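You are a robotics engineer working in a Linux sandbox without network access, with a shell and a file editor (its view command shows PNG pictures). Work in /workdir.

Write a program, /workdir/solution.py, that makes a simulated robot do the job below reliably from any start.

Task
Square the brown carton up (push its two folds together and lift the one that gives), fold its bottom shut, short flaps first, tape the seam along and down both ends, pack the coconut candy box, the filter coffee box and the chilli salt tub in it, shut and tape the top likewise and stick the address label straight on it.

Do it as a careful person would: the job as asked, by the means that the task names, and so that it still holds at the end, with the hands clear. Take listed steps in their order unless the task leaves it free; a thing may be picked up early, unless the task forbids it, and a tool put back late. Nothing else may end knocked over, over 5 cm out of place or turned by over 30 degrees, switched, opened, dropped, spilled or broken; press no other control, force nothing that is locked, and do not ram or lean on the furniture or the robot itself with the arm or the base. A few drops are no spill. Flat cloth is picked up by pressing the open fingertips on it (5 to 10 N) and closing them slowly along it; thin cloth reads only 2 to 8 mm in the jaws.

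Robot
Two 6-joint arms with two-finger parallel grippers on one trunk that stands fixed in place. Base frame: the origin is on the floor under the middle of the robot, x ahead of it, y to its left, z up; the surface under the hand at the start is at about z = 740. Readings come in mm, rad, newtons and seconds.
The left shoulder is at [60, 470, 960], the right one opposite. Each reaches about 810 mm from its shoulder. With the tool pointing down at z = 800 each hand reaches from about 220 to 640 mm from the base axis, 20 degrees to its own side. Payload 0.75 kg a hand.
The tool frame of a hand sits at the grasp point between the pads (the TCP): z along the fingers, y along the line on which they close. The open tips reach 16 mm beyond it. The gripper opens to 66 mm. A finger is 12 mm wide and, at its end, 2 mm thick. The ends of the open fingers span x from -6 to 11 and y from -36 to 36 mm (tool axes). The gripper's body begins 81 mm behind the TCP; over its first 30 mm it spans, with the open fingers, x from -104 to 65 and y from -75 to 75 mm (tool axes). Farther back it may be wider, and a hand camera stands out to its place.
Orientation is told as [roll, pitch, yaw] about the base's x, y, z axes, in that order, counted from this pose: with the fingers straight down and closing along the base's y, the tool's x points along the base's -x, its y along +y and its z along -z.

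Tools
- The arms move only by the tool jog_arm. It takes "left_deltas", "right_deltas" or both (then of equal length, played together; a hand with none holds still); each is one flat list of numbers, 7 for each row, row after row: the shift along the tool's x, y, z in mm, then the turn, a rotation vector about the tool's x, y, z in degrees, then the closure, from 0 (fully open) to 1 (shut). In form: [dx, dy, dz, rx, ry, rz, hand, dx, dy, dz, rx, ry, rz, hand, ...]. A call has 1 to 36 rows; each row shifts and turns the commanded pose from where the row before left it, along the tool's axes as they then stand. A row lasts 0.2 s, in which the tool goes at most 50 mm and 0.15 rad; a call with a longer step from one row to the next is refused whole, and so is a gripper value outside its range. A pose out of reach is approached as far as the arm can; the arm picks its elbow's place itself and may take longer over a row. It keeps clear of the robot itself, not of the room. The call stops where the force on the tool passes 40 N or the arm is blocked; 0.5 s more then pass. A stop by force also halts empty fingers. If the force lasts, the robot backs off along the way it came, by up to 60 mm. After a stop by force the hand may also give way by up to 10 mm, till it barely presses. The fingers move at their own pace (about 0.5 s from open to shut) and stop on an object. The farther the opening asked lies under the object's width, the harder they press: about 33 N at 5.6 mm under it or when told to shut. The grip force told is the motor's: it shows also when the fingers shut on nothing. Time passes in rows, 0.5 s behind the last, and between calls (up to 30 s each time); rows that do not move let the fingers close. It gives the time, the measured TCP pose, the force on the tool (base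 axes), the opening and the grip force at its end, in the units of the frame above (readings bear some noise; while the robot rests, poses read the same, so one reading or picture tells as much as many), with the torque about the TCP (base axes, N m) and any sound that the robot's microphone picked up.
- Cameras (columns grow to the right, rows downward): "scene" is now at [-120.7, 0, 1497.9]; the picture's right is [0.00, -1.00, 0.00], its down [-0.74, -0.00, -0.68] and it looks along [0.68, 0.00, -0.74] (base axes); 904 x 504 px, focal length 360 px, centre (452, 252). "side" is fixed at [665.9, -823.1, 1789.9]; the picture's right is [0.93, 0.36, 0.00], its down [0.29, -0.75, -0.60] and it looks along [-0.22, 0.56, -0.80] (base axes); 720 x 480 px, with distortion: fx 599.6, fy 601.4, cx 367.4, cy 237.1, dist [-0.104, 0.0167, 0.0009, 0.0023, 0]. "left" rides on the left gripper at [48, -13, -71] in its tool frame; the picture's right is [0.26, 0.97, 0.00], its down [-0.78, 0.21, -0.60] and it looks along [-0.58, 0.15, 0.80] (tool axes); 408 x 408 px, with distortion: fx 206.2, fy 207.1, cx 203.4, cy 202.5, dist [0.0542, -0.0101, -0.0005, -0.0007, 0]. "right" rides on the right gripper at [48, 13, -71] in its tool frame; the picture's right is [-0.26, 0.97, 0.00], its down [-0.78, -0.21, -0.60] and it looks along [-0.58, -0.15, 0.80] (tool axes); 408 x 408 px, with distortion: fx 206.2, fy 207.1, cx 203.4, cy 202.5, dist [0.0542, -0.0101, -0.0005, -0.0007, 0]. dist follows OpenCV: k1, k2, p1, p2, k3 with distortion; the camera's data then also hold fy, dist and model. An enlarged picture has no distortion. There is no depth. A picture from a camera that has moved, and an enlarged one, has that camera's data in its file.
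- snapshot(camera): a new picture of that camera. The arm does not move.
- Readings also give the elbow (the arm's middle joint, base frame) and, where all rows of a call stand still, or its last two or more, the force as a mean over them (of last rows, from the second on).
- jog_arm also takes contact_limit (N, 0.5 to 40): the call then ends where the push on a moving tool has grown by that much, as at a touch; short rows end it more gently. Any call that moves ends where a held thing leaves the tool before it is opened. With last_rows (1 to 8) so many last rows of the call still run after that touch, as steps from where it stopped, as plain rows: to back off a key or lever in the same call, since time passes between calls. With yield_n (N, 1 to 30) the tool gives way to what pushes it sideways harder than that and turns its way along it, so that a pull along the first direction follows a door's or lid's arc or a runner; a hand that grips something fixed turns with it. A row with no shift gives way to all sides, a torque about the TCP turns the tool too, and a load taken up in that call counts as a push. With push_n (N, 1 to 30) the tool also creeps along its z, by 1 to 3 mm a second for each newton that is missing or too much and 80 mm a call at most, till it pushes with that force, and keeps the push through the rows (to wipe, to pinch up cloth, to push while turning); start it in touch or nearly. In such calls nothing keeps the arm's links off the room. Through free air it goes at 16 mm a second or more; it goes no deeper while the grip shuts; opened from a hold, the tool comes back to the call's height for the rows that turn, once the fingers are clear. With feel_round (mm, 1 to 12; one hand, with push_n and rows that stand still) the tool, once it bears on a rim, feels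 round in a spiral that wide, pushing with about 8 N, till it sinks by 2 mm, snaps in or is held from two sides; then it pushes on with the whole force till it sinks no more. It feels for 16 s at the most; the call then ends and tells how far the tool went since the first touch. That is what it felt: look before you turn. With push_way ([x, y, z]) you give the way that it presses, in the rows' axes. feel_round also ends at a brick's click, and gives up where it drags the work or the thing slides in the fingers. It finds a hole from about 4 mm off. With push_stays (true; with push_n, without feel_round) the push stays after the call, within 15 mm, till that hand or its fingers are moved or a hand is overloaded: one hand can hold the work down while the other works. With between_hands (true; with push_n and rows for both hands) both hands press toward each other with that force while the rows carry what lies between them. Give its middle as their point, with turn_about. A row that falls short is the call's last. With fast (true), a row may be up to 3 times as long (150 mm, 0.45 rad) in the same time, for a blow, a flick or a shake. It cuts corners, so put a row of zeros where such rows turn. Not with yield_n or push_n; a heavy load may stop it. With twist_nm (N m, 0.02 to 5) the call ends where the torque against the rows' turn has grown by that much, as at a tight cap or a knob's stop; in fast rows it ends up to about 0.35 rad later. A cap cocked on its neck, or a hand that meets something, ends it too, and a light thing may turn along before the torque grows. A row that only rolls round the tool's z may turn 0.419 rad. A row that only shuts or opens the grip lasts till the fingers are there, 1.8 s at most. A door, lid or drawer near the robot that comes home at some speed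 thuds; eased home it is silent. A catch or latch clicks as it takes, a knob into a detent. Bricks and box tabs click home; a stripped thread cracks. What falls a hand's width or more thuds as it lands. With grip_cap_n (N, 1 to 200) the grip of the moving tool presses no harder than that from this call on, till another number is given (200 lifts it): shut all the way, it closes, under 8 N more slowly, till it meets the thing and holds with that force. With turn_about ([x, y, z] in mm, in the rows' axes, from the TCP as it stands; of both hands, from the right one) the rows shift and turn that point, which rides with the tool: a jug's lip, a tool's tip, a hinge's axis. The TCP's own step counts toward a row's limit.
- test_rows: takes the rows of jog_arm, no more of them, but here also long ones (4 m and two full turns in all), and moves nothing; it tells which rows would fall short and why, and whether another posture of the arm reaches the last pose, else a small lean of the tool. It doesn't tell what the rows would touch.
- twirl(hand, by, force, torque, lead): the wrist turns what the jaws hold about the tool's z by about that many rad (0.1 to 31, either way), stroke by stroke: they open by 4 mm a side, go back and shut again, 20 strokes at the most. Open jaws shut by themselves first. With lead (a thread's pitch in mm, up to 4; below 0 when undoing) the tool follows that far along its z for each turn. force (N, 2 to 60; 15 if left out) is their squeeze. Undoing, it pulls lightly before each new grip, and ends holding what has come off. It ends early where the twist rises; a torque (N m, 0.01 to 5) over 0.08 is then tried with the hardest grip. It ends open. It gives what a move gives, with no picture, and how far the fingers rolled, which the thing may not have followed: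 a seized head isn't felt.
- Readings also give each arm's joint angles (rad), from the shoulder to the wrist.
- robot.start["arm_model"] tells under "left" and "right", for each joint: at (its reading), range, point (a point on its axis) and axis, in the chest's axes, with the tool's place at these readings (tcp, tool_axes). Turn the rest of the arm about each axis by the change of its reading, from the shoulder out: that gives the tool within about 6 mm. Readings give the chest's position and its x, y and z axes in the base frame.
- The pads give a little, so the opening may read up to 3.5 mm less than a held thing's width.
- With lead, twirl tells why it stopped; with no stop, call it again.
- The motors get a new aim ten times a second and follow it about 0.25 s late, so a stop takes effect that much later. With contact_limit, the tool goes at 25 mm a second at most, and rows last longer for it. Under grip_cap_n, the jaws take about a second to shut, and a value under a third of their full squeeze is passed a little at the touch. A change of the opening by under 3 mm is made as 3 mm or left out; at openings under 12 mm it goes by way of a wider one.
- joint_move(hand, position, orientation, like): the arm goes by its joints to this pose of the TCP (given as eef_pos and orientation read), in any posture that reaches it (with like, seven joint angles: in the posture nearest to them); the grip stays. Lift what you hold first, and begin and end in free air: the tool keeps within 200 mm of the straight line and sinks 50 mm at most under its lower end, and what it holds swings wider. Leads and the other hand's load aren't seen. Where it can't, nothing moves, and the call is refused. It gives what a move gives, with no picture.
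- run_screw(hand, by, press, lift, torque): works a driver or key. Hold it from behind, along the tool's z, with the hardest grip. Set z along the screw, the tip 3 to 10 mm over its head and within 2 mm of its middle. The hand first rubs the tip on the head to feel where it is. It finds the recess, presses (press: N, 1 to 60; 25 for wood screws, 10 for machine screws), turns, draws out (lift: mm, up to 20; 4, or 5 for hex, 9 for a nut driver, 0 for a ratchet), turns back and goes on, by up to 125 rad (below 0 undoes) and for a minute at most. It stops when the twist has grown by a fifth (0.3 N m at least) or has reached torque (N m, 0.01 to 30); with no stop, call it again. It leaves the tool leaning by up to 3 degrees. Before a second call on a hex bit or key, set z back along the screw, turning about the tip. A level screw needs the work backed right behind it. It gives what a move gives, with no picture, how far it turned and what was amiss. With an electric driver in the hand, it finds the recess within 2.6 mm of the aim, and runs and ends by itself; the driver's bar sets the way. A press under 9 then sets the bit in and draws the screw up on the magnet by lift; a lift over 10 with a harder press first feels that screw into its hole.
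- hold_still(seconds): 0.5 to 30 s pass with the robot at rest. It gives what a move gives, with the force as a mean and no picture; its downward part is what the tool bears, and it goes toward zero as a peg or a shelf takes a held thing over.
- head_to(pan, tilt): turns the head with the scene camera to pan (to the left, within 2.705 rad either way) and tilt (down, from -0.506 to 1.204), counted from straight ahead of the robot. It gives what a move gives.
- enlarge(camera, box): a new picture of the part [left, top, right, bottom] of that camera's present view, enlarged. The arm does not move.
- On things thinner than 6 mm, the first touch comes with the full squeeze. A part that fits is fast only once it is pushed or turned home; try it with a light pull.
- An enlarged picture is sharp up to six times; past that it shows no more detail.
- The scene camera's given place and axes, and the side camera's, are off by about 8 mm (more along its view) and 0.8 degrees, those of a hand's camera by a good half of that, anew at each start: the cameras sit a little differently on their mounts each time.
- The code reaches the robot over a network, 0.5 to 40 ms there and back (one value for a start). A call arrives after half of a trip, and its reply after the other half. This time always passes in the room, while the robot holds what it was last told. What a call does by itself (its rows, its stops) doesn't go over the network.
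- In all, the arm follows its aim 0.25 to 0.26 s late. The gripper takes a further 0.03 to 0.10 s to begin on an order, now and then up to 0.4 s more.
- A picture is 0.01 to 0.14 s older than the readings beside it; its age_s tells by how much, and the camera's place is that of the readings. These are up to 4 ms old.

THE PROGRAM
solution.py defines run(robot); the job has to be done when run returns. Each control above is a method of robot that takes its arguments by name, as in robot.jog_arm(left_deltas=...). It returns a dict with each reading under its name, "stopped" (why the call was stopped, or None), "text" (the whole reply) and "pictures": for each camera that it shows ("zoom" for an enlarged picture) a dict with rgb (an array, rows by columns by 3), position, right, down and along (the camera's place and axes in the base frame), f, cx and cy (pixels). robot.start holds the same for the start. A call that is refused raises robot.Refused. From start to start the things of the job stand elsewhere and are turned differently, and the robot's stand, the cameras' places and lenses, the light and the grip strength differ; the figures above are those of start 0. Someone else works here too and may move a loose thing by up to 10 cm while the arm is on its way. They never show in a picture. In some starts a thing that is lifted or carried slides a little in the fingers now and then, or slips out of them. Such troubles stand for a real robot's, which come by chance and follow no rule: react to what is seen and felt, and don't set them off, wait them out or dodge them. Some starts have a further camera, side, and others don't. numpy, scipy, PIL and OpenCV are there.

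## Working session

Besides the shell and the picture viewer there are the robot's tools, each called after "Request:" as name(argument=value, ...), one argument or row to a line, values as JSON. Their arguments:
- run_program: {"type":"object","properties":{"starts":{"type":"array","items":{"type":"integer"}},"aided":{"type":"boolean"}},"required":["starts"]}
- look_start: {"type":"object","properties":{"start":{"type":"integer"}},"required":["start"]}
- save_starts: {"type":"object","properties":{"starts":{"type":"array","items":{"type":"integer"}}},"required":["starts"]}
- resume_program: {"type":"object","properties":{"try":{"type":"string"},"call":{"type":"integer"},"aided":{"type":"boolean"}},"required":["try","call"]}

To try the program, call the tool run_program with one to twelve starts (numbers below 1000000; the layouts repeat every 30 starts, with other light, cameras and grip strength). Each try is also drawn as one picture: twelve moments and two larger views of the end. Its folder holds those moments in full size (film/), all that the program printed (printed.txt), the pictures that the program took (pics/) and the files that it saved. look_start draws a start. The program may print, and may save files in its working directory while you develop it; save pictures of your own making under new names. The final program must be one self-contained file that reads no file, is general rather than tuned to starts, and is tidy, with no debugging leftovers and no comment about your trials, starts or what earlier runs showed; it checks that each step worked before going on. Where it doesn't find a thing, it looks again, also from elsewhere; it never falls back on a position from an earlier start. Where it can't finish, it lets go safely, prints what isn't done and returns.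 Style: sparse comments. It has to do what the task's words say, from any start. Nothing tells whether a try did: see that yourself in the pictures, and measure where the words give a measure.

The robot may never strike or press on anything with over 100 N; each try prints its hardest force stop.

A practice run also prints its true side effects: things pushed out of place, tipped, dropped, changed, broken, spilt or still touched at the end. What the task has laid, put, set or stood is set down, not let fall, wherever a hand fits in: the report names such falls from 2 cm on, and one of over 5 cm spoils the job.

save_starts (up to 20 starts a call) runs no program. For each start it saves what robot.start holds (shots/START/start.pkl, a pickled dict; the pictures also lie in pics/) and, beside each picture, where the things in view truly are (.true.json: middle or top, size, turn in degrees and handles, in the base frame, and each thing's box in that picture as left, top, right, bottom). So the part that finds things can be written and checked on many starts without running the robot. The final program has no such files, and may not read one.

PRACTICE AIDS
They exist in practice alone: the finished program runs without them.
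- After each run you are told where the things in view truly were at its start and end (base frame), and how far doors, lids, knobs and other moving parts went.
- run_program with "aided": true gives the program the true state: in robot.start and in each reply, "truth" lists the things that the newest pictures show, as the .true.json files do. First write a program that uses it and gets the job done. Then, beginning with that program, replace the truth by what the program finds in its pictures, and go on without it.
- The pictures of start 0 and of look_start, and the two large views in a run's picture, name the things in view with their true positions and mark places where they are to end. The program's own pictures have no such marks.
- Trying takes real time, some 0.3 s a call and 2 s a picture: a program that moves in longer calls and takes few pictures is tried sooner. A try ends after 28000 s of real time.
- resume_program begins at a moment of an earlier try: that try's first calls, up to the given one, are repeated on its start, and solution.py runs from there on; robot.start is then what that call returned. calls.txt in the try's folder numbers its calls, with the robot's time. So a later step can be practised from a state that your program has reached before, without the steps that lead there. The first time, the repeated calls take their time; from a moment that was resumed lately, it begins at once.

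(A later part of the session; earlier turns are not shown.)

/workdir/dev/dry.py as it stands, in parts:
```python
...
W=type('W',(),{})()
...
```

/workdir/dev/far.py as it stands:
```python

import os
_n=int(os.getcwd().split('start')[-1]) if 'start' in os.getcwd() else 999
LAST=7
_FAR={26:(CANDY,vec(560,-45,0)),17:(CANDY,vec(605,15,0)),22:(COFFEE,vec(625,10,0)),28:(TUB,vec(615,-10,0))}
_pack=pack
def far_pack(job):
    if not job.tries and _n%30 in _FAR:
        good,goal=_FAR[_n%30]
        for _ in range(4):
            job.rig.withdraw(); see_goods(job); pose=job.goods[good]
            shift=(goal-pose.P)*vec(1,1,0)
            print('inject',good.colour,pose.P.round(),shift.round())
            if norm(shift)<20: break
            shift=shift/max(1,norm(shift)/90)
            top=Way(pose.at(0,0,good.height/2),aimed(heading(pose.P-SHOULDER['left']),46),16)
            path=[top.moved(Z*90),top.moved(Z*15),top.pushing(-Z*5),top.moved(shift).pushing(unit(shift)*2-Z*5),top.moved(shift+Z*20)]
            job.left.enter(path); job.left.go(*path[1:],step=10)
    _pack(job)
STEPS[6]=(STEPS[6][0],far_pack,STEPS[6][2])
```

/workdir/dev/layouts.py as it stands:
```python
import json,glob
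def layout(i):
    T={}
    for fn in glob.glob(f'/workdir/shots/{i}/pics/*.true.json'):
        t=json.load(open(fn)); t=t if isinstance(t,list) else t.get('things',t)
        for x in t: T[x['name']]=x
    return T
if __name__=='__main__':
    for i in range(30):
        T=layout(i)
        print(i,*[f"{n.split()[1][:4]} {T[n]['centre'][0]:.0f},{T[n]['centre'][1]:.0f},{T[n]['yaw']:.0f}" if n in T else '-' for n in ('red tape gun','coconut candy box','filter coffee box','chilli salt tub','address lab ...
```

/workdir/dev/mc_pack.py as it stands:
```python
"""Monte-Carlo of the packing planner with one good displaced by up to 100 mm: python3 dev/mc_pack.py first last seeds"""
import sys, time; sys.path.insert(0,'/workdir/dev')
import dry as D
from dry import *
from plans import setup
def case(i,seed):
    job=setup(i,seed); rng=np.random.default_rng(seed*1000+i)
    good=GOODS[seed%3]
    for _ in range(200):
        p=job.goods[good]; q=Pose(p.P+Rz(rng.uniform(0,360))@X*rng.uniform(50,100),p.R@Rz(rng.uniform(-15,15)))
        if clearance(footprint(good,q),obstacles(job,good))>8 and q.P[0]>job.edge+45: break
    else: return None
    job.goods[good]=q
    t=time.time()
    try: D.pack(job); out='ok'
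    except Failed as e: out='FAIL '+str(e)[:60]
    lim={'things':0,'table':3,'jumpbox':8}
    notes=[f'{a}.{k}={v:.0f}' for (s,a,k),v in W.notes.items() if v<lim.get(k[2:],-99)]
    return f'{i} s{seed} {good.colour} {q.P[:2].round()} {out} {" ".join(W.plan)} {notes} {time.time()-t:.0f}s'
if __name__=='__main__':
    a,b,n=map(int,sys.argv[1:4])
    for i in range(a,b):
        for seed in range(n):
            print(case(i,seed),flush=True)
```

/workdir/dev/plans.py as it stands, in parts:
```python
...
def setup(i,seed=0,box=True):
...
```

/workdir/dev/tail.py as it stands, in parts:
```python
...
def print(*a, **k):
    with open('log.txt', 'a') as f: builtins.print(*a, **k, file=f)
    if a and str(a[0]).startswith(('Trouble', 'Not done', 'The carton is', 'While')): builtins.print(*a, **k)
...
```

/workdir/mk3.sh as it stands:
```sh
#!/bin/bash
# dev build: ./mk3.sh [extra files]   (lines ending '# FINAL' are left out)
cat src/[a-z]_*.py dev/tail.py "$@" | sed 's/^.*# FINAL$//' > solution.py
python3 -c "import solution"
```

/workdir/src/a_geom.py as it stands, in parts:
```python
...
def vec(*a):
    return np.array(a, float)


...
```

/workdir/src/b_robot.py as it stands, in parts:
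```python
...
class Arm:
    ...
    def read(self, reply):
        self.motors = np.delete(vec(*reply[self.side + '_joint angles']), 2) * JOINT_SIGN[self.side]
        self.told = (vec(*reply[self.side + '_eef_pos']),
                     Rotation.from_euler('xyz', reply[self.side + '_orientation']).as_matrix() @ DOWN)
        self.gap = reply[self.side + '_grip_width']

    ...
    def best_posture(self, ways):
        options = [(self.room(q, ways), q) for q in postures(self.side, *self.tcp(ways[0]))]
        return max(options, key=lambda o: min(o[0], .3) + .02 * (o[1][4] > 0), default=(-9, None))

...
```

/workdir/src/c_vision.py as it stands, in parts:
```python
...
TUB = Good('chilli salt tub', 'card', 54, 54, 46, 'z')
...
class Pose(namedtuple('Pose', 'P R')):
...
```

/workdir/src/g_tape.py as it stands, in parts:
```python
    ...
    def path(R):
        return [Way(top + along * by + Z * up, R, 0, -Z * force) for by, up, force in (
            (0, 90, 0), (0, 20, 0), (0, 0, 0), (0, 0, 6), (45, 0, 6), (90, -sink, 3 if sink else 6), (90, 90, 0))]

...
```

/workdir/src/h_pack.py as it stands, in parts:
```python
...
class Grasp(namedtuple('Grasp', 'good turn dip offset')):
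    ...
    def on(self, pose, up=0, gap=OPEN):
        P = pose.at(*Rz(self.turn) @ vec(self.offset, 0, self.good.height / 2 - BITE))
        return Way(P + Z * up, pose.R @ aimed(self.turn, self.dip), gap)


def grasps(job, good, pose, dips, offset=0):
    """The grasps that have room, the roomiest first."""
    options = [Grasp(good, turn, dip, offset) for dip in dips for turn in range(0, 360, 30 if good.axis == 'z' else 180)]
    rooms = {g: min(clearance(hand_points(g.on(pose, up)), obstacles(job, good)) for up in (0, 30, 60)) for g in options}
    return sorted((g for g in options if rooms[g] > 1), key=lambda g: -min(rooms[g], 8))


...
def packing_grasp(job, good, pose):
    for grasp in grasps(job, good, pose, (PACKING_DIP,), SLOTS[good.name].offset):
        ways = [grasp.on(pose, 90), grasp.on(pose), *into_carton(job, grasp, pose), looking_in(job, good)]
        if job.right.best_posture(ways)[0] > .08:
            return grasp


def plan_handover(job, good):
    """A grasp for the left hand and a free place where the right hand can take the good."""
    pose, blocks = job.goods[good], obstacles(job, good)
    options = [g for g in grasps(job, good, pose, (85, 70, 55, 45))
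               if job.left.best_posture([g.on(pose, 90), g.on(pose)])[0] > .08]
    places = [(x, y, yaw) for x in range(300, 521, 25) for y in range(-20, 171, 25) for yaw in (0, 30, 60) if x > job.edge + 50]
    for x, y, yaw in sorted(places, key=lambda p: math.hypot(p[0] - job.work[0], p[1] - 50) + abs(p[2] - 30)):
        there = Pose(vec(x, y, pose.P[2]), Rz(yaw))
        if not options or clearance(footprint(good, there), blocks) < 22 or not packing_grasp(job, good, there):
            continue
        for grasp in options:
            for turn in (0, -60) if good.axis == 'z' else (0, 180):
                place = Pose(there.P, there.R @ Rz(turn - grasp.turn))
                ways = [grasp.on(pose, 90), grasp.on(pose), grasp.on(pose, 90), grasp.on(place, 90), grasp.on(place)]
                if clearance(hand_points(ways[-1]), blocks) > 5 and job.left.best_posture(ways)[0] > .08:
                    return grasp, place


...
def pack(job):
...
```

Request:
run_program(
  starts=[26,17,22,28],
  aided=true,
)

```text
start 26: the program ran to its end; ended at 611 s after 510 calls; force stops 0; side effects: none; picture: runs/120_start26/film.png
truly, at the start (base frame, mm): coconut candy box middle [573.0, 41.0, 757.0], turned 162.0 degrees; brown carton inside top [405.0, -120.0, 823.0], turned -90.0 degrees; filter coffee box middle [383.0, 49.0, 760.0], turned -111.0 degrees; chilli salt tub middle [466.0, 280.0, 763.0], turned 131.0 degrees; address label middle [555.0, 160.0, 815.0], turned -90.0 degrees; brown carton back bottom flap middle [359.0, -280.0, 751.0], turned to 0.0 degrees (shut 90.0, open 0.0); brown carton front bottom flap middle [359.0, -120.0, 742.0], turned to 0.0 degrees (shut 90.0, open 0.0); brown carton left bottom flap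 middle [363.0, -90.0, 748.0], turned to 0.0 degrees (shut 90.0, open 0.0); brown carton back wall middle [450.0, -280.0, 751.0], turned to 178.0 degrees (shut 90.0, open 0.0); brown carton left wall middle [450.0, -90.0, 748.0], turned to 2.0 degrees (shut 90.0, open 0.0); brown carton right bottom flap middle [363.0, -310.0, 745.0], turned to -0.0 degrees (shut 90.0, open 0.0); brown carton right wall middle [450.0, -310.0, 745.0], turned to 2.0 degrees (shut 90.0, open 0.0); brown carton back top flap middle [541.0, -280.0, 751.0], turned to 0.0 degrees (shut 90.0, open 0.0); brown carton front top flap middle [541.0, -120.0, 742.0], turned to 0.0 degrees (shut 90.0, open 0.0); brown carton left top flap middle [537.0, -90.0, 748.0], turned to 0.0 degrees (shut 90.0, open 0.0); brown carton right top flap middle [538.0, -310.0, 745.0], turned to -0.0 degrees (shut 90.0, open 0.0)
truly, at the end (base frame, mm): brown carton middle [452.0, -217.0, 792.0], turned -90.0 degrees; coconut candy box middle [390.0, -152.0, 764.0], turned -179.0 degrees; brown carton inside top [371.0, -217.0, 748.0], turned -90.0 degrees; filter coffee box middle [405.0, -228.0, 766.0], turned -178.0 degrees; chilli salt tub middle [318.0, -216.0, 767.0], turned -21.0 degrees; address label middle [555.0, 160.0, 815.0], turned -90.0 degrees; brown carton right top flap middle [370.0, -327.0, 880.0], turned to -0.0 degrees (shut 90.0, open 0.0); brown carton front top flap middle [451.0, -217.0, 884.0], turned to 1.2 degrees (shut 90.0, open 0.0); red tape gun middle [471.0, -537.0, 769.0], turned 8.0 degrees; brown carton right wall middle [370.0, -327.0, 792.0], turned to 91.3 degrees (shut 90.0, open 0.0); brown carton back top flap middle [289.0, -213.0, 884.0], turned to -0.0 degrees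 (shut 90.0, open 0.0)
truly, parts that move: brown carton back bottom flap turns from 90 (shut) to 0 (open) degrees: 0 at the start, 0 to 90.9 on the way, 90.2 at the end; brown carton front bottom flap turns from 90 (shut) to 0 (open) degrees: 0 at the start, 0 to 90.3 on the way, 90.2 at the end; brown carton left bottom flap turns from 90 (shut) to 0 (open) degrees: 0 at the start, 0 to 107.7 on the way, 89.9 at the end; brown carton back wall turns from 90 (shut) to 0 (open) degrees: 178 at the start, 45 to 178 on the way, 88.7 at the end; brown carton left wall turns from 90 (shut) to 0 (open) degrees: 2 at the start, 2 to 135 on the way, 91.3 at the end; brown carton right bottom flap turns from 90 (shut) to 0 (open) degrees: -0 at the start, -0 to 159.2 on the way, 90 at the end; brown carton right wall turns from 90 (shut) to 0 (open) degrees: 2 at the start, 2 to 135 on the way, 91.3 at the end; brown carton back top flap turns from 90 (shut) to 0 (open) degrees: 0 at the start, -1 to 4.5 on the way, -0 at the end

start 17: the program ran to its end; ended at 624 s after 507 calls; force stops 0; side effects: none; picture: runs/120_start17/film.png
truly, at the start (base frame, mm): brown carton middle [408.0, -176.0, 742.0], turned -78.0 degrees; coconut candy box middle [555.0, 61.0, 757.0], turned -11.0 degrees; brown carton inside top [365.0, -186.0, 823.0], turned -78.0 degrees; filter coffee box middle [400.0, 81.0, 760.0], turned 79.0 degrees; chilli salt tub middle [388.0, 233.0, 763.0], turned 100.0 degrees; address label middle [572.0, 192.0, 815.0], turned -102.0 degrees; brown carton left wall middle [402.0, -147.0, 748.0], turned to 2.0 degrees (shut 90.0, open 0.0); brown carton left bottom flap middle [316.0, -165.0, 748.0], turned to 0.0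 degrees (shut 90.0, open 0.0); brown carton front bottom flap middle [319.0, -195.0, 742.0], turned to 0.0 degrees (shut 90.0, open 0.0); brown carton left top flap middle [488.0, -129.0, 748.0], turned to 0.0 degrees (shut 90.0, open 0.0); brown carton front top flap middle [498.0, -157.0, 742.0], turned to 0.0 degrees (shut 90.0, open 0.0); brown carton back wall middle [441.0, -333.0, 751.0], turned to 178.0 degrees (shut 90.0, open 0.0); brown carton back bottom flap middle [352.0, -352.0, 751.0], turned to 0.0 degrees (shut 90.0, open 0.0); brown carton back top flap middle [531.0, -314.0, 751.0], turned to 0.0 degrees (shut 90.0, open 0.0); label feeder middle [598.0, 187.0, 777.0], turned -102.0 degrees; red tape gun middle [533.0, -502.0, 769.0], turned 28.0 degrees
truly, at the end (base frame, mm): brown carton middle [447.0, -218.0, 792.0], turned -91.0 degrees; coconut candy box middle [383.0, -154.0, 764.0], turned 0.0 degrees; brown carton inside top [365.0, -216.0, 748.0], turned -91.0 degrees; filter coffee box middle [397.0, -231.0, 766.0], turned 2.0 degrees; chilli salt tub middle [313.0, -219.0, 767.0], turned -52.0 degrees; address label middle [572.0, 192.0, 815.0], turned -102.0 degrees; brown carton right top flap middle [364.0, -328.0, 880.0], turned to 0.0 degrees (shut 90.0, open 0.0); brown carton front top flap middle [447.0, -218.0, 884.0], turned to -0.4 degrees (shut 90.0, open 0.0); brown carton right wall middle [363.0, -328.0, 792.0], turned to 90.2 degrees (shut 90.0, open 0.0); brown carton back top flap middle [284.0, -215.0, 884.0], turned to 0.6 degrees (shut 90.0, open 0.0); red tape gun middle [533.0, -503.0, 769.0], turned 28.0 degrees
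truly, parts that move: brown carton left wall turns from 90 (shut) to 0 (open) degrees: 2 at the start, 2 to 135 on the way, 90.2 at the end; brown carton left bottom flap turns from 90 (shut) to 0 (open) degrees: 0 at the start, 0 to 106.1 on the way, 90 at the end; brown carton front bottom flap turns from 90 (shut) to 0 (open) degrees: 0 at the start, 0 to 90.3 on the way, 90.2 at the end; brown carton left top flap turns from 90 (shut) to 0 (open) degrees: 0 at the start, -4.8 to 0 on the way, -1.4 at the end; brown carton front top flap turns from 90 (shut) to 0 (open) degrees: 0 at the start, -1.4 to 1 on the way, -0.4 at the end; brown carton back wall turns from 90 (shut) to 0 (open) degrees: 178 at the start, 45 to 178 on the way, 89.8 at the end; brown carton back bottom flap turns from 90 (shut) to 0 (open) degrees: 0 at the start, 0 to 90.7 on the way, 90.2 at the end; brown carton back top flap turns from 90 (shut) to 0 (open) degrees: 0 at the start, -0.4 to 2.2 on the way, 0.6 at the end

start 22: the program ran to its end; ended at 625 s after 521 calls; force stops 0; side effects: none; picture: runs/120_start22/film.png
truly, at the start (base frame, mm): brown carton middle [450.0, -120.0, 742.0], turned -90.0 degrees; coconut candy box middle [384.0, 58.0, 757.0], turned 0.0 degrees; brown carton inside top [405.0, -120.0, 823.0], turned -90.0 degrees; filter coffee box middle [560.0, 37.0, 760.0], turned 5.0 degrees; chilli salt tub middle [381.0, 291.0, 763.0], turned -164.0 degrees; address label middle [555.0, 160.0, 815.0], turned -90.0 degrees; brown carton back bottom flap middle [359.0, -280.0, 751.0], turned to 0.0 degrees (shut 90.0, open 0.0); brown carton front bottom flap middle [359.0, -120.0, 742.0], turned to 0.0 degrees (shut 90.0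, open 0.0); brown carton left bottom flap middle [363.0, -90.0, 748.0], turned to 0.0 degrees (shut 90.0, open 0.0); brown carton back wall middle [450.0, -280.0, 751.0], turned to 178.0 degrees (shut 90.0, open 0.0); brown carton right bottom flap middle [363.0, -310.0, 745.0], turned to -0.0 degrees (shut 90.0, open 0.0); brown carton left wall middle [450.0, -90.0, 748.0], turned to 2.0 degrees (shut 90.0, open 0.0); brown carton right wall middle [450.0, -310.0, 745.0], turned to 2.0 degrees (shut 90.0, open 0.0); brown carton back top flap middle [541.0, -280.0, 751.0], turned to 0.0 degrees (shut 90.0, open 0.0); brown carton front top flap middle [541.0, -120.0, 742.0], turned to 0.0 degrees (shut 90.0, open 0.0); brown carton left top flap middle [537.0, -90.0, 748.0], turned to 0.0 degrees (shut 90.0, open 0.0)
truly, at the end (base frame, mm): brown carton middle [448.0, -220.0, 792.0], turned -91.0 degrees; coconut candy box middle [382.0, -158.0, 764.0], turned -1.0 degrees; brown carton inside top [366.0, -219.0, 748.0], turned -91.0 degrees; filter coffee box middle [400.0, -224.0, 766.0], turned 0.0 degrees; chilli salt tub middle [315.0, -223.0, 767.0], turned 46.0 degrees; address label middle [555.0, 160.0, 815.0], turned -90.0 degrees; brown carton right top flap middle [364.0, -331.0, 880.0], turned to 0.0 degrees (shut 90.0, open 0.0); red tape gun middle [468.0, -534.0, 769.0], turned 10.0 degrees; brown carton front top flap middle [448.0, -220.0, 884.0], turned to -0.8 degrees (shut 90.0, open 0.0); brown carton right wall middle [364.0, -331.0, 792.0], turned to 90.0 degrees (shut 90.0, open 0.0); brown carton back top flap middle [285.0, -217.0, 884.0], turned to 0.8 degrees (shut 90.0, open 0.0)
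truly, parts that move: brown carton back bottom flap turns from 90 (shut) to 0 (open) degrees: 0 at the start, 0 to 90.6 on the way, 90.2 at the end; brown carton front bottom flap turns from 90 (shut) to 0 (open) degrees: 0 at the start, 0 to 90.3 on the way, 90.2 at the end; brown carton left bottom flap turns from 90 (shut) to 0 (open) degrees: 0 at the start, 0 to 106.3 on the way, 90 at the end; brown carton back wall turns from 90 (shut) to 0 (open) degrees: 178 at the start, 45 to 178 on the way, 90 at the end; brown carton right bottom flap turns from 90 (shut) to 0 (open) degrees: -0 at the start, -0 to 157.9 on the way, 90 at the end; brown carton left wall turns from 90 (shut) to 0 (open) degrees: 2 at the start, 2 to 135 on the way, 90 at the end; brown carton right wall turns from 90 (shut) to 0 (open) degrees: 2 at the start, 2 to 135 on the way, 90 at the end; brown carton back top flap turns from 90 (shut) to 0 (open) degrees: 0 at the start, -0.6 to 2.7 on the way, 0.8 at the end
Trouble packing the goods: the chilli salt tub is not well in the fingers.

start 28: the program ran to its end; ended at 694 s after 582 calls; force stops 0; side effects: none; picture: runs/120_start28/film.png
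truly, at the start (base frame, mm): brown carton middle [366.0, -124.0, 742.0], turned -75.0 degrees; coconut candy box middle [431.0, 154.0, 757.0], turned 10.0 degrees; brown carton inside top [323.0, -135.0, 823.0], turned -75.0 degrees; filter coffee box middle [427.0, 369.0, 760.0], turned -156.0 degrees; chilli salt tub middle [576.0, 68.0, 763.0], turned 114.0 degrees; address label middle [542.0, 268.0, 815.0], turned -91.0 degrees; label feeder middle [568.0, 267.0, 777.0], turned -91.0 degrees; brown carton left bottom flap middle [274.0, -117.0, 748.0], turned to 0.0 degrees (shut 90.0, open 0.0); brown carton left wall middle [358.0, -95.0, 748.0], turned to 2.0 degrees (shut 90.0, open 0.0); brown carton front bottom flap middle [277.0, -147.0, 742.0], turned to 0.0 degrees (shut 90.0, open 0.0); brown carton left top flap middle [443.0, -73.0, 748.0], turned to 0.0 degrees (shut 90.0, open 0.0); brown carton back bottom flap middle [318.0, -302.0, 751.0], turned to 0.0 degrees (shut 90.0, open 0.0); brown carton back wall middle [406.0, -279.0, 751.0], turned to 178.0 degrees (shut 90.0, open 0.0); brown carton front top flap middle [454.0, -101.0, 742.0], turned to 0.0 degrees (shut 90.0, open 0.0); brown carton right bottom flap middle [329.0, -330.0, 745.0], turned to -0.0 degrees (shut 90.0, open 0.0); brown carton back top flap middle [494.0, -256.0, 751.0], turned to 0.0 degrees (shut 90.0, open 0.0)
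truly, at the end (base frame, mm): brown carton middle [450.0, -212.0, 792.0], turned -88.0 degrees; coconut candy box middle [382.0, -153.0, 764.0], turned 2.0 degrees; brown carton inside top [368.0, -215.0, 748.0], turned -88.0 degrees; filter coffee box middle [402.0, -215.0, 764.0], turned -179.0 degrees; chilli salt tub middle [318.0, -216.0, 768.0], turned 168.0 degrees; address label middle [542.0, 268.0, 815.0], turned -91.0 degrees; brown carton right top flap middle [371.0, -323.0, 880.0], turned to -0.0 degrees (shut 90.0, open 0.0); brown carton back top flap middle [286.0, -211.0, 884.0], turned to 0.2 degrees (shut 90.0, open 0.0); brown carton right wall middle [371.0, -323.0, 792.0], turned to 92.2 degrees (shut 90.0, open 0.0); brown carton front top flap middle [450.0, -212.0, 884.0], turned to -0.1 degrees (shut 90.0, open 0.0); brown carton back wall middle [286.0, -211.0, 792.0], turned to 87.8 degrees (shut 90.0, open 0.0)
truly, parts that move: brown carton left bottom flap turns from 90 (shut) to 0 (open) degrees: 0 at the start, 0 to 107.3 on the way, 90 at the end; brown carton left wall turns from 90 (shut) to 0 (open) degrees: 2 at the start, 2 to 135 on the way, 92.2 at the end; brown carton front bottom flap turns from 90 (shut) to 0 (open) degrees: 0 at the start, 0 to 90.4 on the way, 90.3 at the end; brown carton left top flap turns from 90 (shut) to 0 (open) degrees: 0 at the start, -0.6 to 0 on the way, -0.6 at the end; brown carton back bottom flap turns from 90 (shut) to 0 (open) degrees: 0 at the start, 0 to 90.7 on the way, 90.2 at the end; brown carton back wall turns from 90 (shut) to 0 (open) degrees: 178 at the start, 45 to 178 on the way, 87.8 at the end; brown carton front top flap turns from 90 (shut) to 0 (open) degrees: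 0 at the start, -1.4 to 1.3 on the way, -0.1 at the end; brown carton right bottom flap turns from 90 (shut) to 0 (open) degrees: -0 at the start, -0 to 159.8 on the way, 90 at the end
Trouble packing the goods: the filter coffee box has been moved.
```

```bash
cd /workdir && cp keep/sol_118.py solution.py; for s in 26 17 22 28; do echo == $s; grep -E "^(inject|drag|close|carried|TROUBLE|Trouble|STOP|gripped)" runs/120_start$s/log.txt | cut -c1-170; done
```

```text
== 26
gripped (0, 65, 0) l [5 -1 -12] F[4 -1 3] w16 r [1 -3 -3] F[1 2 4] w51
close right red [-4 -5.8] 4.0 0.86 | good [2 -2 0] yaw 0 tilt 0
carried l [4 -1 -11] F[2 0 2] w16 r [3 0 5] F[-2 0 12] w51 | good [10 2 3] yaw -1 tilt 1 | true [374 -216 792] 0.0 tilt
gripped (0, 85, 0) l [-1 0 -4] F[0 0 3] w53 r [3 2 -7] F[5 1 3] w64
close left card [5.2 4.2] 0.0 0.7 | good [3 2 0] yaw -49 tilt 0
carried l [-4 -2 -2] F[1 -1 2] w53 r [2 2 -7] F[3 0 2] w64 | good [4 3 -5] yaw -20 tilt 1 | true [374 -216 792] 0.0 tilt
gripped (0, 65, 0) l [1 -1 -6] F[3 -1 2] w66 r [-2 -3 -6] F[-6 -16 3] w52
close right card [-5.5 -2.8] 0.0 0.85 | good [3 -1 0] yaw -20 tilt 0
carried l [0 -1 -6] F[2 0 0] w66 r [0 0 0] F[3 1 4] w52 | good [-4 3 -1] yaw -21 tilt 1 | true [370 -216 792] 0.0 tilt
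gripped (0, 70, 0) l [-3 2 -5] F[-2 4 4] w50 r [1 0 -3] F[3 0 1] w66
close left green [5 0.5] -7.5 0.74 | good [2 5 0] yaw -1 tilt 0
carried l [-1 3 -2] F[-2 4 2] w50 r [2 0 -3] F[2 0 1] w66 | good [6 7 2] yaw 29 tilt 1 | true [370 -217 792] 0.0 tilt
gripped (0, 65, 14) l [2 -1 -6] F[4 0 4] w62 r [-3 -2 -7] F[-5 -12 3] w49
close right green [-13.5 -8] 1.0 0.86 | good [4 2 0] yaw 0 tilt 0
carried l [1 -1 -6] F[2 0 2] w62 r [2 0 2] F[-6 -7 6] w49 | good [-5 1 7] yaw -1 tilt 15 | true [370 -216 792] 0.0 tilt
== 17
gripped (0, 65, 0) l [5 -2 -11] F[3 -2 1] w16 r [0 -1 -4] F[1 4 4] w51
close right red [-4.8 0] 0.0 1.0 | good [-1 2 0] yaw 0 tilt 0
carried l [4 -1 -10] F[2 -1 0] w16 r [-1 0 -1] F[0 0 3] w51 | good [-1 -1 -1] yaw -1 tilt 0 | true [366 -220 792] 0.0 tilt
gripped (0, 85, 0) l [-1 1 -2] F[2 -2 5] w53 r [2 2 -7] F[4 1 1] w64
close left card [2 -1.5] 0.0 0.8 | good [-2 1 0] yaw -80 tilt 0
carried l [-1 0 0] F[-3 4 4] w53 r [2 1 -7] F[2 1 0] w64 | good [-3 -1 -6] yaw -50 tilt 0 | true [366 -220 792] 0.0 tilt
gripped (0, 65, 0) l [1 -1 -5] F[4 -1 3] w66 r [0 -1 -4] F[-3 -8 3] w53
close right card [3.5 2.8] 0.0 1.0 | good [-2 -1 0] yaw -50 tilt 0
carried l [0 -1 -5] F[3 -1 1] w66 r [-1 1 0] F[0 0 2] w53 | good [-4 2 -2] yaw -51 tilt 1 | true [366 -220 792] 0.0 tilt
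gripped (0, 70, 0) l [-3 2 -7] F[-4 4 2] w50 r [2 0 -4] F[2 1 2] w66
close left green [4.2 -0.2] -0.5 0.79 | good [-1 2 0] yaw -1 tilt 0
carried l [-2 2 -4] F[-4 5 3] w50 r [2 0 -4] F[2 0 1] w66 | good [-1 3 2] yaw 29 tilt 1 | true [366 -220 792] 0.0 tilt
gripped (0, 65, 14) l [2 -1 -6] F[4 0 2] w62 r [0 -2 -4] F[-1 -2 4] w50
close right green [-6.5 0.2] 0.0 1.0 | good [-1 0 0] yaw -0 tilt 0
carried l [1 -1 -5] F[2 1 1] w62 r [2 1 3] F[-3 -8 8] w49 | good [-11 1 5] yaw -1 tilt 15 | true [366 -218 792] 0.0 tilt
== 22
gripped (0, 65, 14) l [4 -1 -12] F[5 -1 2] w16 r [-2 -2 -5] F[1 3 2] w49
close right green [5 1.8] 0.0 0.85 | good [4 -4 0] yaw -1 tilt 0
carried l [4 -1 -11] F[3 0 2] w16 r [0 0 0] F[-3 -6 5] w49 | good [-11 -4 4] yaw -1 tilt 15 | true [366 -220 792] -1.0 til
gripped (0, 85, 0) l [-1 0 -2] F[2 0 6] w53 r [2 1 -10] F[1 2 0] w62
close left card [-10.5 0.5] 0.0 1.0 | good [5 -4 0] yaw 16 tilt 0
carried l [0 -1 0] F[2 0 3] w53 r [2 1 -9] F[1 0 0] w62 | good [3 -5 -6] yaw 46 tilt 0 | true [366 -218 792] -1.0 til
gripped (0, 65, 0) l [1 -1 -5] F[3 -1 2] w66 r [-2 -3 -8] F[-5 -12 2] w0
Trouble packing the goods: the chilli salt tub is not well in the fingers.
gripped (0, 65, 0) l [0 0 -5] F[2 0 1] w66 r [-1 -2 -4] F[1 2 4] w53
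close right card [3.2 1.5] 0.0 0.93 | good [2 -4 0] yaw 46 tilt 0
carried l [0 0 -5] F[1 0 2] w66 r [-3 2 0] F[0 0 4] w53 | good [0 -1 -3] yaw 46 tilt 1 | true [366 -218 792] -1.0 til
gripped (0, 65, 0) l [4 -2 -10] F[4 -2 3] w15 r [0 -2 -4] F[2 5 5] w51
close right red [3.5 0] 0.0 0.87 | good [3 -6 0] yaw 1 tilt 0
carried l [3 -1 -10] F[4 0 1] w15 r [2 1 3] F[-3 -1 12] w51 | good [4 -3 3] yaw 0 tilt 1 | true [366 -219 792] -1.0 til
== 28
STOP 187 stopped in row 3 (right hand): the held thing left the tool; the commanded pose is now the measured one
gripped (0, 85, 0) l [-3 0 -3] F[-2 1 2] w49 r [2 -1 -7] F[1 0 0] w58
close left green [16.2 5] 2.0 0.85 | good [1 -5 0] yaw 0 tilt 0
carried l [-2 0 -2] F[-3 2 3] w49 r [2 -1 -6] F[1 0 0] w58 | good [-1 5 0] yaw 31 tilt 0 | true [368 -216 792] 3.0 tilt
gripped (0, 65, 14) l [1 0 -5] F[3 0 3] w62 r [-1 -1 -3] F[1 2 4] w49
close right green [-3.5 -0.2] 0.0 0.93 | good [0 4 0] yaw 0 tilt 0
carried l [1 0 -5] F[2 0 1] w62 r [0 -1 0] F[-4 -6 4] w49 | good [-11 4 3] yaw 1 tilt 14 | true [368 -212 792] 2.0 tilt
gripped (0, 85, 0) l [-1 -1 -3] F[0 0 4] w51 r [2 1 -9] F[4 0 3] w62
close left red [-2.5 1.5] -1.0 0.79 | good [-1 5 0] yaw 0 tilt 0
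carried l [-1 0 -1] F[1 -1 2] w51 r [1 1 -9] F[3 0 2] w62 | good [-1 5 -3] yaw 30 tilt 0 | true [368 -212 792] 2.0 tilt
Trouble packing the goods: the filter coffee box has been moved.
gripped (0, 85, 0) l [-1 1 -2] F[0 0 4] w51 r [3 2 -9] F[5 1 3] w66
close left red [-3.2 1.8] 0.0 0.8 | good [1 6 0] yaw 1 tilt 0
carried l [-2 -3 0] F[1 -3 2] w51 r [3 2 -9] F[4 0 3] w66 | good [-2 3 -2] yaw 31 tilt 0 | true [368 -212 792] 2.0 tilt
gripped (0, 65, 0) l [2 0 -5] F[4 0 3] w64 r [0 -1 -4] F[0 -3 4] w51
close right red [-4.2 0.2] 2.0 0.95 | good [1 3 0] yaw 1 tilt 0
carried l [1 0 -5] F[3 0 2] w64 r [2 1 3] F[-3 -2 11] w51 | good [3 7 5] yaw 1 tilt 1 | true [368 -212 792] 2.0 tilt
gripped (0, 55, 0) l [-2 0 -5] F[-9 11 2] w51 r [1 1 -7] F[2 0 1] w64
close left card [-0.2 0] 0.0 0.86 | good [0 6 0] yaw -12 tilt 180
carried l [-1 0 0] F[1 -3 1] w51 r [1 1 -7] F[1 0 1] w64 | good [2 7 -2] yaw 18 tilt 179 | true [368 -212 792] 2.0 tilt
gripped (30, 65, 0) l [2 -1 -6] F[4 -2 2] w66 r [-2 1 -5] F[0 1 4] w51
close right card [-6.8 2] 0.0 0.9 | good [-1 6 0] yaw 18 tilt 180
carried l [2 -1 -6] F[3 -1 2] w66 r [-1 2 0] F[2 1 5] w51 | good [1 6 -2] yaw -11 tilt 180 | true [368 -212 792] 2.0 tilt
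```

```bash
cd /workdir && for s in 26 17 22 28; do echo == $s; grep -a -E "inject|drag" runs/120_start$s/log.txt runs/120_start$s/printed.txt | cut -c1-200; done; sed -n 80,140p dev/tail.py | cut -c1-200
```

```text
== 26
runs/120_start26/log.txt:good green [0.91 0.59] good red [0.95 0.77] good card [0.89 0.74] inject green [569 40 757] [-9 -85 0]
runs/120_start26/log.txt:good green [0.91 0.56] good red [0.95 0.77] good card [0.89 0.74] inject green [559 -31 757] [1 -14 0]
runs/120_start26/log.txt:good green [0.91 0.56] drag green [559 -31 757] [-85 31 0] (0.04, 5) 52.0 -45
== 17
runs/120_start17/log.txt:good green [0.93 0.57] good red [0.97 0.81] good card [0.91 0.75] inject green [557 61 757] [48 -46 0]
runs/120_start17/log.txt:good green [0.94 0.54] good red [0.97 0.81] good card [0.91 0.75] inject green [607 17 757] [-2 -2 0]
runs/120_start17/log.txt:good green [0.94 0.55] drag green [607 17 757] [-90 0 0] (0.04, 5) 52.0 -40
== 22
runs/120_start22/log.txt:good green [0.92 0.54] good red [0.95 0.56] good card [0.87 0.71] inject red [556 42 760] [69 -32 0]
runs/120_start22/log.txt:good green [0.92 0.54] good red [0.96 0.58] good card [0.87 0.71] inject red [618 14 760] [7 -4 0]
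runs/120_start22/log.txt:good red [0.96 0.58] drag red [618 14 760] [-42 -15 0] (0.04, 5) 52.0 -39
runs/120_start22/log.txt:good red [0.96 0.59] drag red [575 -3 760] [-45 0 0] (0.04, 5) 52.0 -43
runs/120_start22/log.txt:good red [0.96 0.6] drag red [533 -5 760] [-90 0 0] (0.04, 5) 62.0 -45
== 28
runs/120_start28/log.txt:good green [0.93 0.53] good red [0.97 0.62] good card [0.9 0.75] inject card [578 62 763] [37 -72 0]
runs/120_start28/log.txt:good green [0.93 0.53] good red [0.97 0.62] good card [0.9 0.76] inject card [617 -6 763] [-2 -4 0]
runs/120_start28/log.txt:good card [0.9 0.77] drag card [617 -6 763] [-69 58 0] (0.04, 5) 44.0 -41
runs/120_start28/log.txt:good card [0.53 0.73] drag card [589 13 767] [-69 58 0] (0.04, 5) 52.0 -41
    for fn in sorted(glob.glob('../*_' + os.getcwd().split('_')[-1] + '/state2.pkl'), reverse=True)[:12]:
        with open(fn, 'rb') as f:
            while True:
                try: t1, k1, st, T, S = pickle.load(f)
                except EOFError: break
                found.append((abs(t1 - t) / (300 + t * 2) + np.abs(k1 - key).max(), fn, t1, st, T, S))
    d, fn, t1, st, T, S = min(found, key=lambda o: o[0])
    print('RESTORED', fn, round(d, 3), t1, t)
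    if d > .12: raise SystemExit('NOT RESTORED')
    for o, d in zip(objs(job), st): o.__dict__.update({k: v for k, v in unplain(d).items() if k not in ('motors', 'told', 'gap', 'n')})
    job.packed = job.packed or []; TRUTH.update(T); SIDE.update(S); job.rig.wide.correct(job.rig.camera_error)
    job.rig.n = [s['n'] for s in st if 'n' in s][0]
def begin(job):
    robot = job.rig.robot; job.done = 0
    if robot.start['time'] > 0: restore(job)
    elif 'side' in robot.start['pictures']: SIDE['c'] = dict(robot.start['pictures']['side'], rgb=None)
def trouble(job, e):
    print('  FAILED call', job.rig.n, 't', round(job.rig.t), lags(job), truth_box(job), [f'{l.name}:{l.lineno}' for l in traceback.extract_tb(e.__traceback__)[2:5]]); shot(job, f'fail{job.rig.n}')
import builtins
def print(*a, **k):
    with open('log.txt', 'a') as f: builtins.print(*a, **k, file=f)
    if a and str(a[0]).startswith(('Trouble', 'Not done', 'The carton is', 'While')): builtins.print(*a, **k)
IN_LINE_ = frame(-X, Z)
def truth_gun(job):
    T = truth(job)
    if 'red tape gun' not in T: return None
    g = T['red tape gun']; C = vec(*g['centre']); H = vec(*g['handles'][0]); R1 = job.right.now.R @ IN_LINE_ if C[2] > 800 else Rz(g['yaw'])
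    def res(w):
        R = rot(w) @ R1; hx = math.hypot(R[0, 0], R[1, 0])
        return np.r_[(R @ vec(-93.2, -17, 0) - (H - C)) / .5, (math.acos(np.clip(R[2, 2], -1, 1)) / DEG - g['tilt']) / .4, hx * wrap(heading(R[:, 0]) - g['yaw']) / .4, w / .3]
    return Pose(C, rot(least_squares(res, np.ones(3) * .01).x) @ R1)
def gun_rel(job):
    G = truth_gun(job)
    if G is None: return ''
    w = job.right.now; p = w.P - w.R @ job.right.point
    return f'| true roller in tool {(w.R.T @ (G.at(140, -50, 0) - p)).round(1)} turn {(rotvec(w.R.T @ G.R @ IN_LINE_.T) / DEG).round(1)}'
def roller(job):
    G = truth_gun(job); T = TRUTH
    if G is None: return lags(job)
    c = T['brown carton']; R = Rz(wrap(c['yaw'] + 90, 180)); P = (vec(*T['left wall']['centre']) + vec(*T['right wall']['centre'])) / 2
    h = getattr(job.rig, 'heard', []); job.rig.heard = []; M = R.T @ G.R
    return f"{(R.T @ (G.at(140, -50, 0) - P)).round()} psi {math.atan2(M[1, 0], -M[2, 0]) / DEG:.0f} tilt {M[0, 0] / DEG:.0f} F{job.right.F.round()} box {(P - job.box.P).round()} {h or ''}"
def truth_good(job, good, pose):
    T = truth(job)
    if good.name not in T: return ''
    g = T[good.name]
    return f"| good {(pose.R.T @ (vec(*g['centre']) - pose.P)).round()} yaw {wrap(g['yaw'] - pose.yaw, 180):.0f} tilt {g.get('tilt')}"
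def truth_label(job, pose):
    g = truth(job).get('address label')
    return g and f"| label {(pose.R.T @ (vec(*g['centre']) - pose.P)).round()} yaw {wrap(g['yaw'] + 90 - pose.yaw, 180):.0f} tilt {g.get('tilt')}"
_arm_init = Arm.__init__
def _init(self, rig, side, reply):
    _arm_init(self, rig, side, reply if side in reply['pictures'] else dict(reply, pictures={side: {'rgb': np.random.randint(0, 255, (9, 9, 3))}}))
Arm.__init__ = _init
def trace(job, what):
    r = job.right; b = job.box
    print(what, 'aim', ((r.goal.P - b.P) @ b.R).round(), 'lag', ((r.now.P - r.goal.P) @ b.R).round(), f'w{r.gap:.0f}', 'true', roller(job))
```

```bash
cd /workdir && grep -h "dragcard" /tmp/mc_a.txt /tmp/mc_b.txt | cut -c1-120; cat > /tmp/tub.py <<'EOF'
import sys; sys.path.insert(0,'/workdir/dev')
from dry import *
from plans import setup
for i,x,y in [(28,617,-6),(28,668,59),(28,607,-18),(28,650,10),(28,580,-30)]:
    job=setup(i); p=job.goods[TUB]; pose=Pose(vec(x,y,p.P[2]),np.eye(3)); job.goods={TUB:pose}
    out=[]
    for dip in (55,45,35,28):
        gs=grasps(job,TUB,pose,(dip,))
        out.append((dip,max((round(job.left.best_posture([g.on(pose,90),g.on(pose)])[0],2),g.turn) for g in gs)))
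    print(x,y,out,bool(plan_handover(job,TUB)),bool(packing_grasp(job,TUB,pose)))
EOF
python3 /tmp/tub.py
```

```text
28 s2 card [668.  59.] ok lgreen rgreen lred rred dragcard lcard rcard [] 1s
28 s5 card [607. -18.] ok lgreen rgreen lred rred dragcard lcard rcard [] 1s
28 s14 card [597. -27.] ok lgreen rgreen lred rred dragcard lcard rcard [] 1s
617 -6 [(55, (-9, 330)), (45, (np.float64(0.04), 330)), (35, (np.float64(0.1), 330)), (28, (np.float64(0.1), 330))] False False
668 59 [(55, (-9, 330)), (45, (np.float64(0.05), 330)), (35, (np.float64(0.11), 330)), (28, (np.float64(0.11), 330))] False False
607 -18 [(55, (-9, 330)), (45, (np.float64(0.03), 330)), (35, (np.float64(0.09), 330)), (28, (np.float64(0.1), 330))] False False
650 10 [(55, (-9, 330)), (45, (np.float64(-0.08), 330)), (35, (np.float64(0.03), 330)), (28, (np.float64(0.05), 330))] False False
580 -30 [(55, (-9, 330)), (45, (np.float64(0.09), 330)), (35, (np.float64(0.13), 330)), (28, (np.float64(0.13), 330))] True False
```

```bash
cd /workdir && cat > dev/choices.py <<'EOF'
import sys; sys.path.insert(0,'/workdir/dev')
import dry as D
from dry import *
from plans import setup
_p=D.pick
def pk(job,arm,grasp,*a): _p(job,arm,grasp,*a); W.plan[-1]+=f'({grasp.turn},{grasp.dip})'
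D.pick=pk
for i in range(30):
    job=setup(i); D.pack(job); print(i,*W.plan)
EOF
python3 dev/choices.py > /tmp/before.txt; sed -i 's/grasps(job, good, pose, (85, 70, 55, 45))/grasps(job, good, pose, (85, 70, 55, 45, 35))/' src/h_pack.py; python3 dev/choices.py > /tmp/after.txt; diff /tmp/before.txt /tmp/after.txt; echo ---; grep -E ",45\)|drag" /tmp/before.txt
(timeout 560 python3 dev/mc_pack.py 0 15 24 > /tmp/mc_a.txt 2>&1 &) ; timeout 500 python3 dev/mc_pack.py 15 30 24 > /tmp/mc_b.txt 2>&1; sleep 5; cat /tmp/mc_a.txt /tmp/mc_b.txt | wc -l; grep -h -c "drag" /tmp/mc_a.txt /tmp/mc_b.txt;  grep -h -E "FAIL|\['|dragcard" /tmp/mc_a.txt /tmp/mc_b.txt | grep -v "^4 " | cut -c1-200
```

```text
20c20
< 19 lred(0,85) rred(0,65) rcard(210,65) draggreen rgreen(180,65)
---
> 19 lgreen(180,35) rgreen(180,65) lred(0,85) rred(0,65) rcard(210,65)
23c23
< 22 rgreen(0,65) lred(0,45) rred(0,65) lcard(0,85) rcard(30,65)
---
> 22 rgreen(0,65) lred(0,35) rred(0,65) lcard(0,85) rcard(30,65)
---
19 lred(0,85) rred(0,65) rcard(210,65) draggreen rgreen(180,65)
22 rgreen(0,65) lred(0,45) rred(0,65) lcard(0,85) rcard(30,65)
26 rred(180,65) lcard(0,85) rcard(0,65) draggreen lgreen(180,70) rgreen(180,65)
720
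6
38
19 s0 green [614.  69.] ok lred rred rcard draggreen draggreen rgreen ['drag.l-things=-7'] 1s
22 s16 red [508. -13.] ok rgreen lred rred lcard rcard ['pick/jump.l-jumpbox=6'] 1s
26 s9 green [661.  38.] ok rred lcard rcard draggreen lgreen rgreen ['drag.l-things=-12'] 1s
26 s18 green [607. -53.] FAIL the left arm has no way through [[607.0, -53.0, 864.0], [607 rred lcard rcard draggreen [] 0s
26 s21 green [623. -33.] FAIL the left arm has no way through [[623.0, -33.0, 864.0], [623 rred lcard rcard draggreen [] 0s
```

```bash
cd /workdir && python3 - <<'EOF'
p='src/h_pack.py'; s=open(p).read()
s=s.replace('''    options = [g for g in grasps(job, good, pose, (85, 70, 55, 45, 35))
               if job.left.best_posture([g.on(pose, 90), g.on(pose)])[0] > .08]
''','''    dips = (85, 70, 55, 45, 35) if good == TUB else (85, 70, 55, 45)
    options = [g for g in grasps(job, good, pose, dips) if job.left.best_posture([g.on(pose, 90), g.on(pose)])[0] > .08]
''')
open(p,'w').write(s)
EOF
python3 dev/choices.py > /tmp/after.txt; diff /tmp/before.txt /tmp/after.txt && echo nominal plans unchanged; python3 /tmp/tub.py | awk '{print $1,$2,$(NF-1),$NF}'; sed -i 's/28:(TUB,vec(615,-10,0))/28:(TUB,vec(615,5,0))/' dev/far.py; ./mk3.sh dev/far.py
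```

```text
nominal plans unchanged
617 -6 True False
668 59 True False
607 -18 True False
650 10 False False
580 -30 True False
```

Request:
run_program(
  starts=[28,58],
  aided=true,
)

```text
start 28: the program ran to its end; ended at 219 s after 209 calls; force stops 5, the hardest at 40 N; side effects: none; picture: runs/121_start28/film.png
truly, at the start (base frame, mm): brown carton middle [366.0, -124.0, 742.0], turned -75.0 degrees; coconut candy box middle [431.0, 154.0, 757.0], turned 10.0 degrees; brown carton inside top [323.0, -135.0, 823.0], turned -75.0 degrees; filter coffee box middle [427.0, 369.0, 760.0], turned -156.0 degrees; chilli salt tub middle [576.0, 68.0, 763.0], turned 114.0 degrees; address label middle [542.0, 268.0, 815.0], turned -91.0 degrees; label feeder middle [568.0, 267.0, 777.0], turned -91.0 degrees; brown carton left bottom flap middle [274.0, -117.0, 748.0], turned to 0.0 degrees (shut 90.0, open 0.0); brown carton left wall middle [358.0, -95.0, 748.0], turned to 2.0 degrees (shut 90.0, open 0.0); brown carton front bottom flap middle [277.0, -147.0, 742.0], turned to 0.0 degrees (shut 90.0, open 0.0); brown carton left top flap middle [443.0, -73.0, 748.0], turned to 0.0 degrees (shut 90.0, open 0.0); brown carton back bottom flap middle [318.0, -302.0, 751.0], turned to 0.0 degrees (shut 90.0, open 0.0); brown carton back wall middle [406.0, -279.0, 751.0], turned to 178.0 degrees (shut 90.0, open 0.0); brown carton front top flap middle [454.0, -101.0, 742.0], turned to 0.0 degrees (shut 90.0, open 0.0); brown carton right bottom flap middle [329.0, -330.0, 745.0], turned to -0.0 degrees (shut 90.0, open 0.0); brown carton back top flap middle [494.0, -256.0, 751.0], turned to 0.0 degrees (shut 90.0, open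 0.0)
truly, at the end (base frame, mm): brown carton middle [397.0, -22.0, 742.0], turned -93.0 degrees; coconut candy box middle [466.0, 122.0, 757.0], turned 9.0 degrees; brown carton inside top [352.0, -20.0, 823.0], turned -93.0 degrees; filter coffee box middle [427.0, 369.0, 760.0], turned -156.0 degrees; chilli salt tub middle [576.0, 68.0, 763.0], turned 114.0 degrees; address label middle [542.0, 268.0, 815.0], turned -91.0 degrees
truly, parts that move: brown carton left bottom flap turns from 90 (shut) to 0 (open) degrees: 0 at the start, 0 to 0 on the way, -0 at the end; brown carton left wall turns from 90 (shut) to 0 (open) degrees: 2 at the start, 2 to 85.3 on the way, 29.6 at the end; brown carton front bottom flap turns from 90 (shut) to 0 (open) degrees: 0 at the start, 0 to 0.2 on the way, 0.2 at the end; brown carton left top flap turns from 90 (shut) to 0 (open) degrees: 0 at the start, 0 to 0 on the way, -0 at the end; brown carton back bottom flap turns from 90 (shut) to 0 (open) degrees: 0 at the start, 0 to 0.1 on the way, 0.1 at the end; brown carton back wall turns from 90 (shut) to 0 (open) degrees: 178 at the start, 94.7 to 178 on the way, 150.4 at the end; brown carton front top flap turns from 90 (shut) to 0 (open) degrees: 0 at the start, 0 to 0.2 on the way, 0.2 at the end; brown carton right bottom flap turns from 90 (shut) to 0 (open) degrees: -0 at the start, -0 to -0 on the way, -0 at the end
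Trouble squaring the carton up: stopped in row 21 (left hand): the force on the tool passed its limit at 40 N (the readings are from after the stop); the commanded pose is now the measured one.
Trouble squaring the carton up: stopped in row 5 (left hand): the force on the tool passed its limit at 40 N (the readings are from after the stop); the commanded pose is now the measured one.
Trouble squaring the carton up: stopped in row 5 (left hand): the force on the tool passed its limit at 40 N (the readings are from after the stop); the commanded pose is now the measured one.
Trouble squaring the carton up: stopped in row 6 (left hand): the force on the tool passed its limit at 40 N (the readings are from after the stop); the commanded pose is now the measured one.
Trouble squaring the carton up: stopped in row 6 (left hand): the force on the tool passed its limit at 40 N (the readings are from after the stop); the commanded pose is now the measured one.
Not done: squaring the carton up, standing it bottom up, folding the bottom shut, taping the bottom, turning the carton upright, packing the goods, folding the top shut, taping the top, sticking the label on.

start 58: the program ran to its end; ended at 630 s after 518 calls; force stops 0; side effects: none; picture: runs/121_start58/film.png
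truly, at the start (base frame, mm): brown carton middle [366.0, -124.0, 742.0], turned -75.0 degrees; coconut candy box middle [431.0, 154.0, 757.0], turned 10.0 degrees; brown carton inside top [323.0, -135.0, 823.0], turned -75.0 degrees; filter coffee box middle [427.0, 369.0, 760.0], turned -156.0 degrees; chilli salt tub middle [576.0, 68.0, 763.0], turned 114.0 degrees; address label middle [542.0, 268.0, 815.0], turned -91.0 degrees; brown carton left wall middle [358.0, -95.0, 748.0], turned to 2.0 degrees (shut 90.0, open 0.0); brown carton left bottom flap middle [274.0, -117.0, 748.0], turned to 0.0 degrees (shut 90.0, open 0.0); brown carton front bottom flap middle [277.0, -147.0, 742.0], turned to 0.0 degrees (shut 90.0, open 0.0); brown carton left top flap middle [443.0, -73.0, 748.0], turned to 0.0 degrees (shut 90.0, open 0.0); brown carton front top flap middle [454.0, -101.0, 742.0], turned to 0.0 degrees (shut 90.0, open 0.0); brown carton back wall middle [406.0, -279.0, 751.0], turned to 178.0 degrees (shut 90.0, open 0.0); brown carton back bottom flap middle [318.0, -302.0, 751.0], turned to 0.0 degrees (shut 90.0, open 0.0); brown carton back top flap middle [494.0, -256.0, 751.0], turned to 0.0 degrees (shut 90.0, open 0.0); brown carton right wall middle [414.0, -308.0, 745.0], turned to 2.0 degrees (shut 90.0, open 0.0); brown carton right bottom flap middle [329.0, -330.0, 745.0], turned to -0.0 degrees (shut 90.0, open 0.0)
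truly, at the end (base frame, mm): brown carton middle [446.0, -212.0, 792.0], turned -89.0 degrees; coconut candy box middle [381.0, -154.0, 764.0], turned 2.0 degrees; brown carton inside top [365.0, -213.0, 748.0], turned -89.0 degrees; filter coffee box middle [399.0, -217.0, 766.0], turned -179.0 degrees; chilli salt tub middle [311.0, -219.0, 768.0], turned -6.0 degrees; address label middle [542.0, 268.0, 815.0], turned -91.0 degrees; brown carton right top flap middle [366.0, -323.0, 880.0], turned to -0.0 degrees (shut 90.0, open 0.0); brown carton back top flap middle [283.0, -211.0, 884.0], turned to 0.2 degrees (shut 90.0, open 0.0); brown carton front top flap middle [446.0, -212.0, 884.0], turned to 0.8 degrees (shut 90.0, open 0.0); brown carton right wall middle [366.0, -323.0, 792.0], turned to 91.2 degrees (shut 90.0, open 0.0); brown carton back wall middle [283.0, -211.0, 792.0], turned to 88.8 degrees (shut 90.0, open 0.0); brown carton left top flap middle [363.0, -99.0, 880.0], turned to -0.4 degrees (shut 90.0, open 0.0)
truly, parts that move: brown carton left wall turns from 90 (shut) to 0 (open) degrees: 2 at the start, 2 to 135 on the way, 91.2 at the end; brown carton left bottom flap turns from 90 (shut) to 0 (open) degrees: 0 at the start, 0 to 106 on the way, 89.9 at the end; brown carton front bottom flap turns from 90 (shut) to 0 (open) degrees: 0 at the start, 0 to 90.4 on the way, 90.2 at the end; brown carton left top flap turns from 90 (shut) to 0 (open) degrees: 0 at the start, -0.4 to 0 on the way, -0.4 at the end; brown carton front top flap turns from 90 (shut) to 0 (open) degrees: 0 at the start, -1.3 to 1 on the way, 0.8 at the end; brown carton back wall turns from 90 (shut) to 0 (open) degrees: 178 at the start, 45 to 178 on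 the way, 88.8 at the end; brown carton back bottom flap turns from 90 (shut) to 0 (open) degrees: 0 at the start, 0 to 90.9 on the way, 90.2 at the end; brown carton back top flap turns from 90 (shut) to 0 (open) degrees: 0 at the start, -0.1 to 2.2 on the way, 0.2 at the end
```

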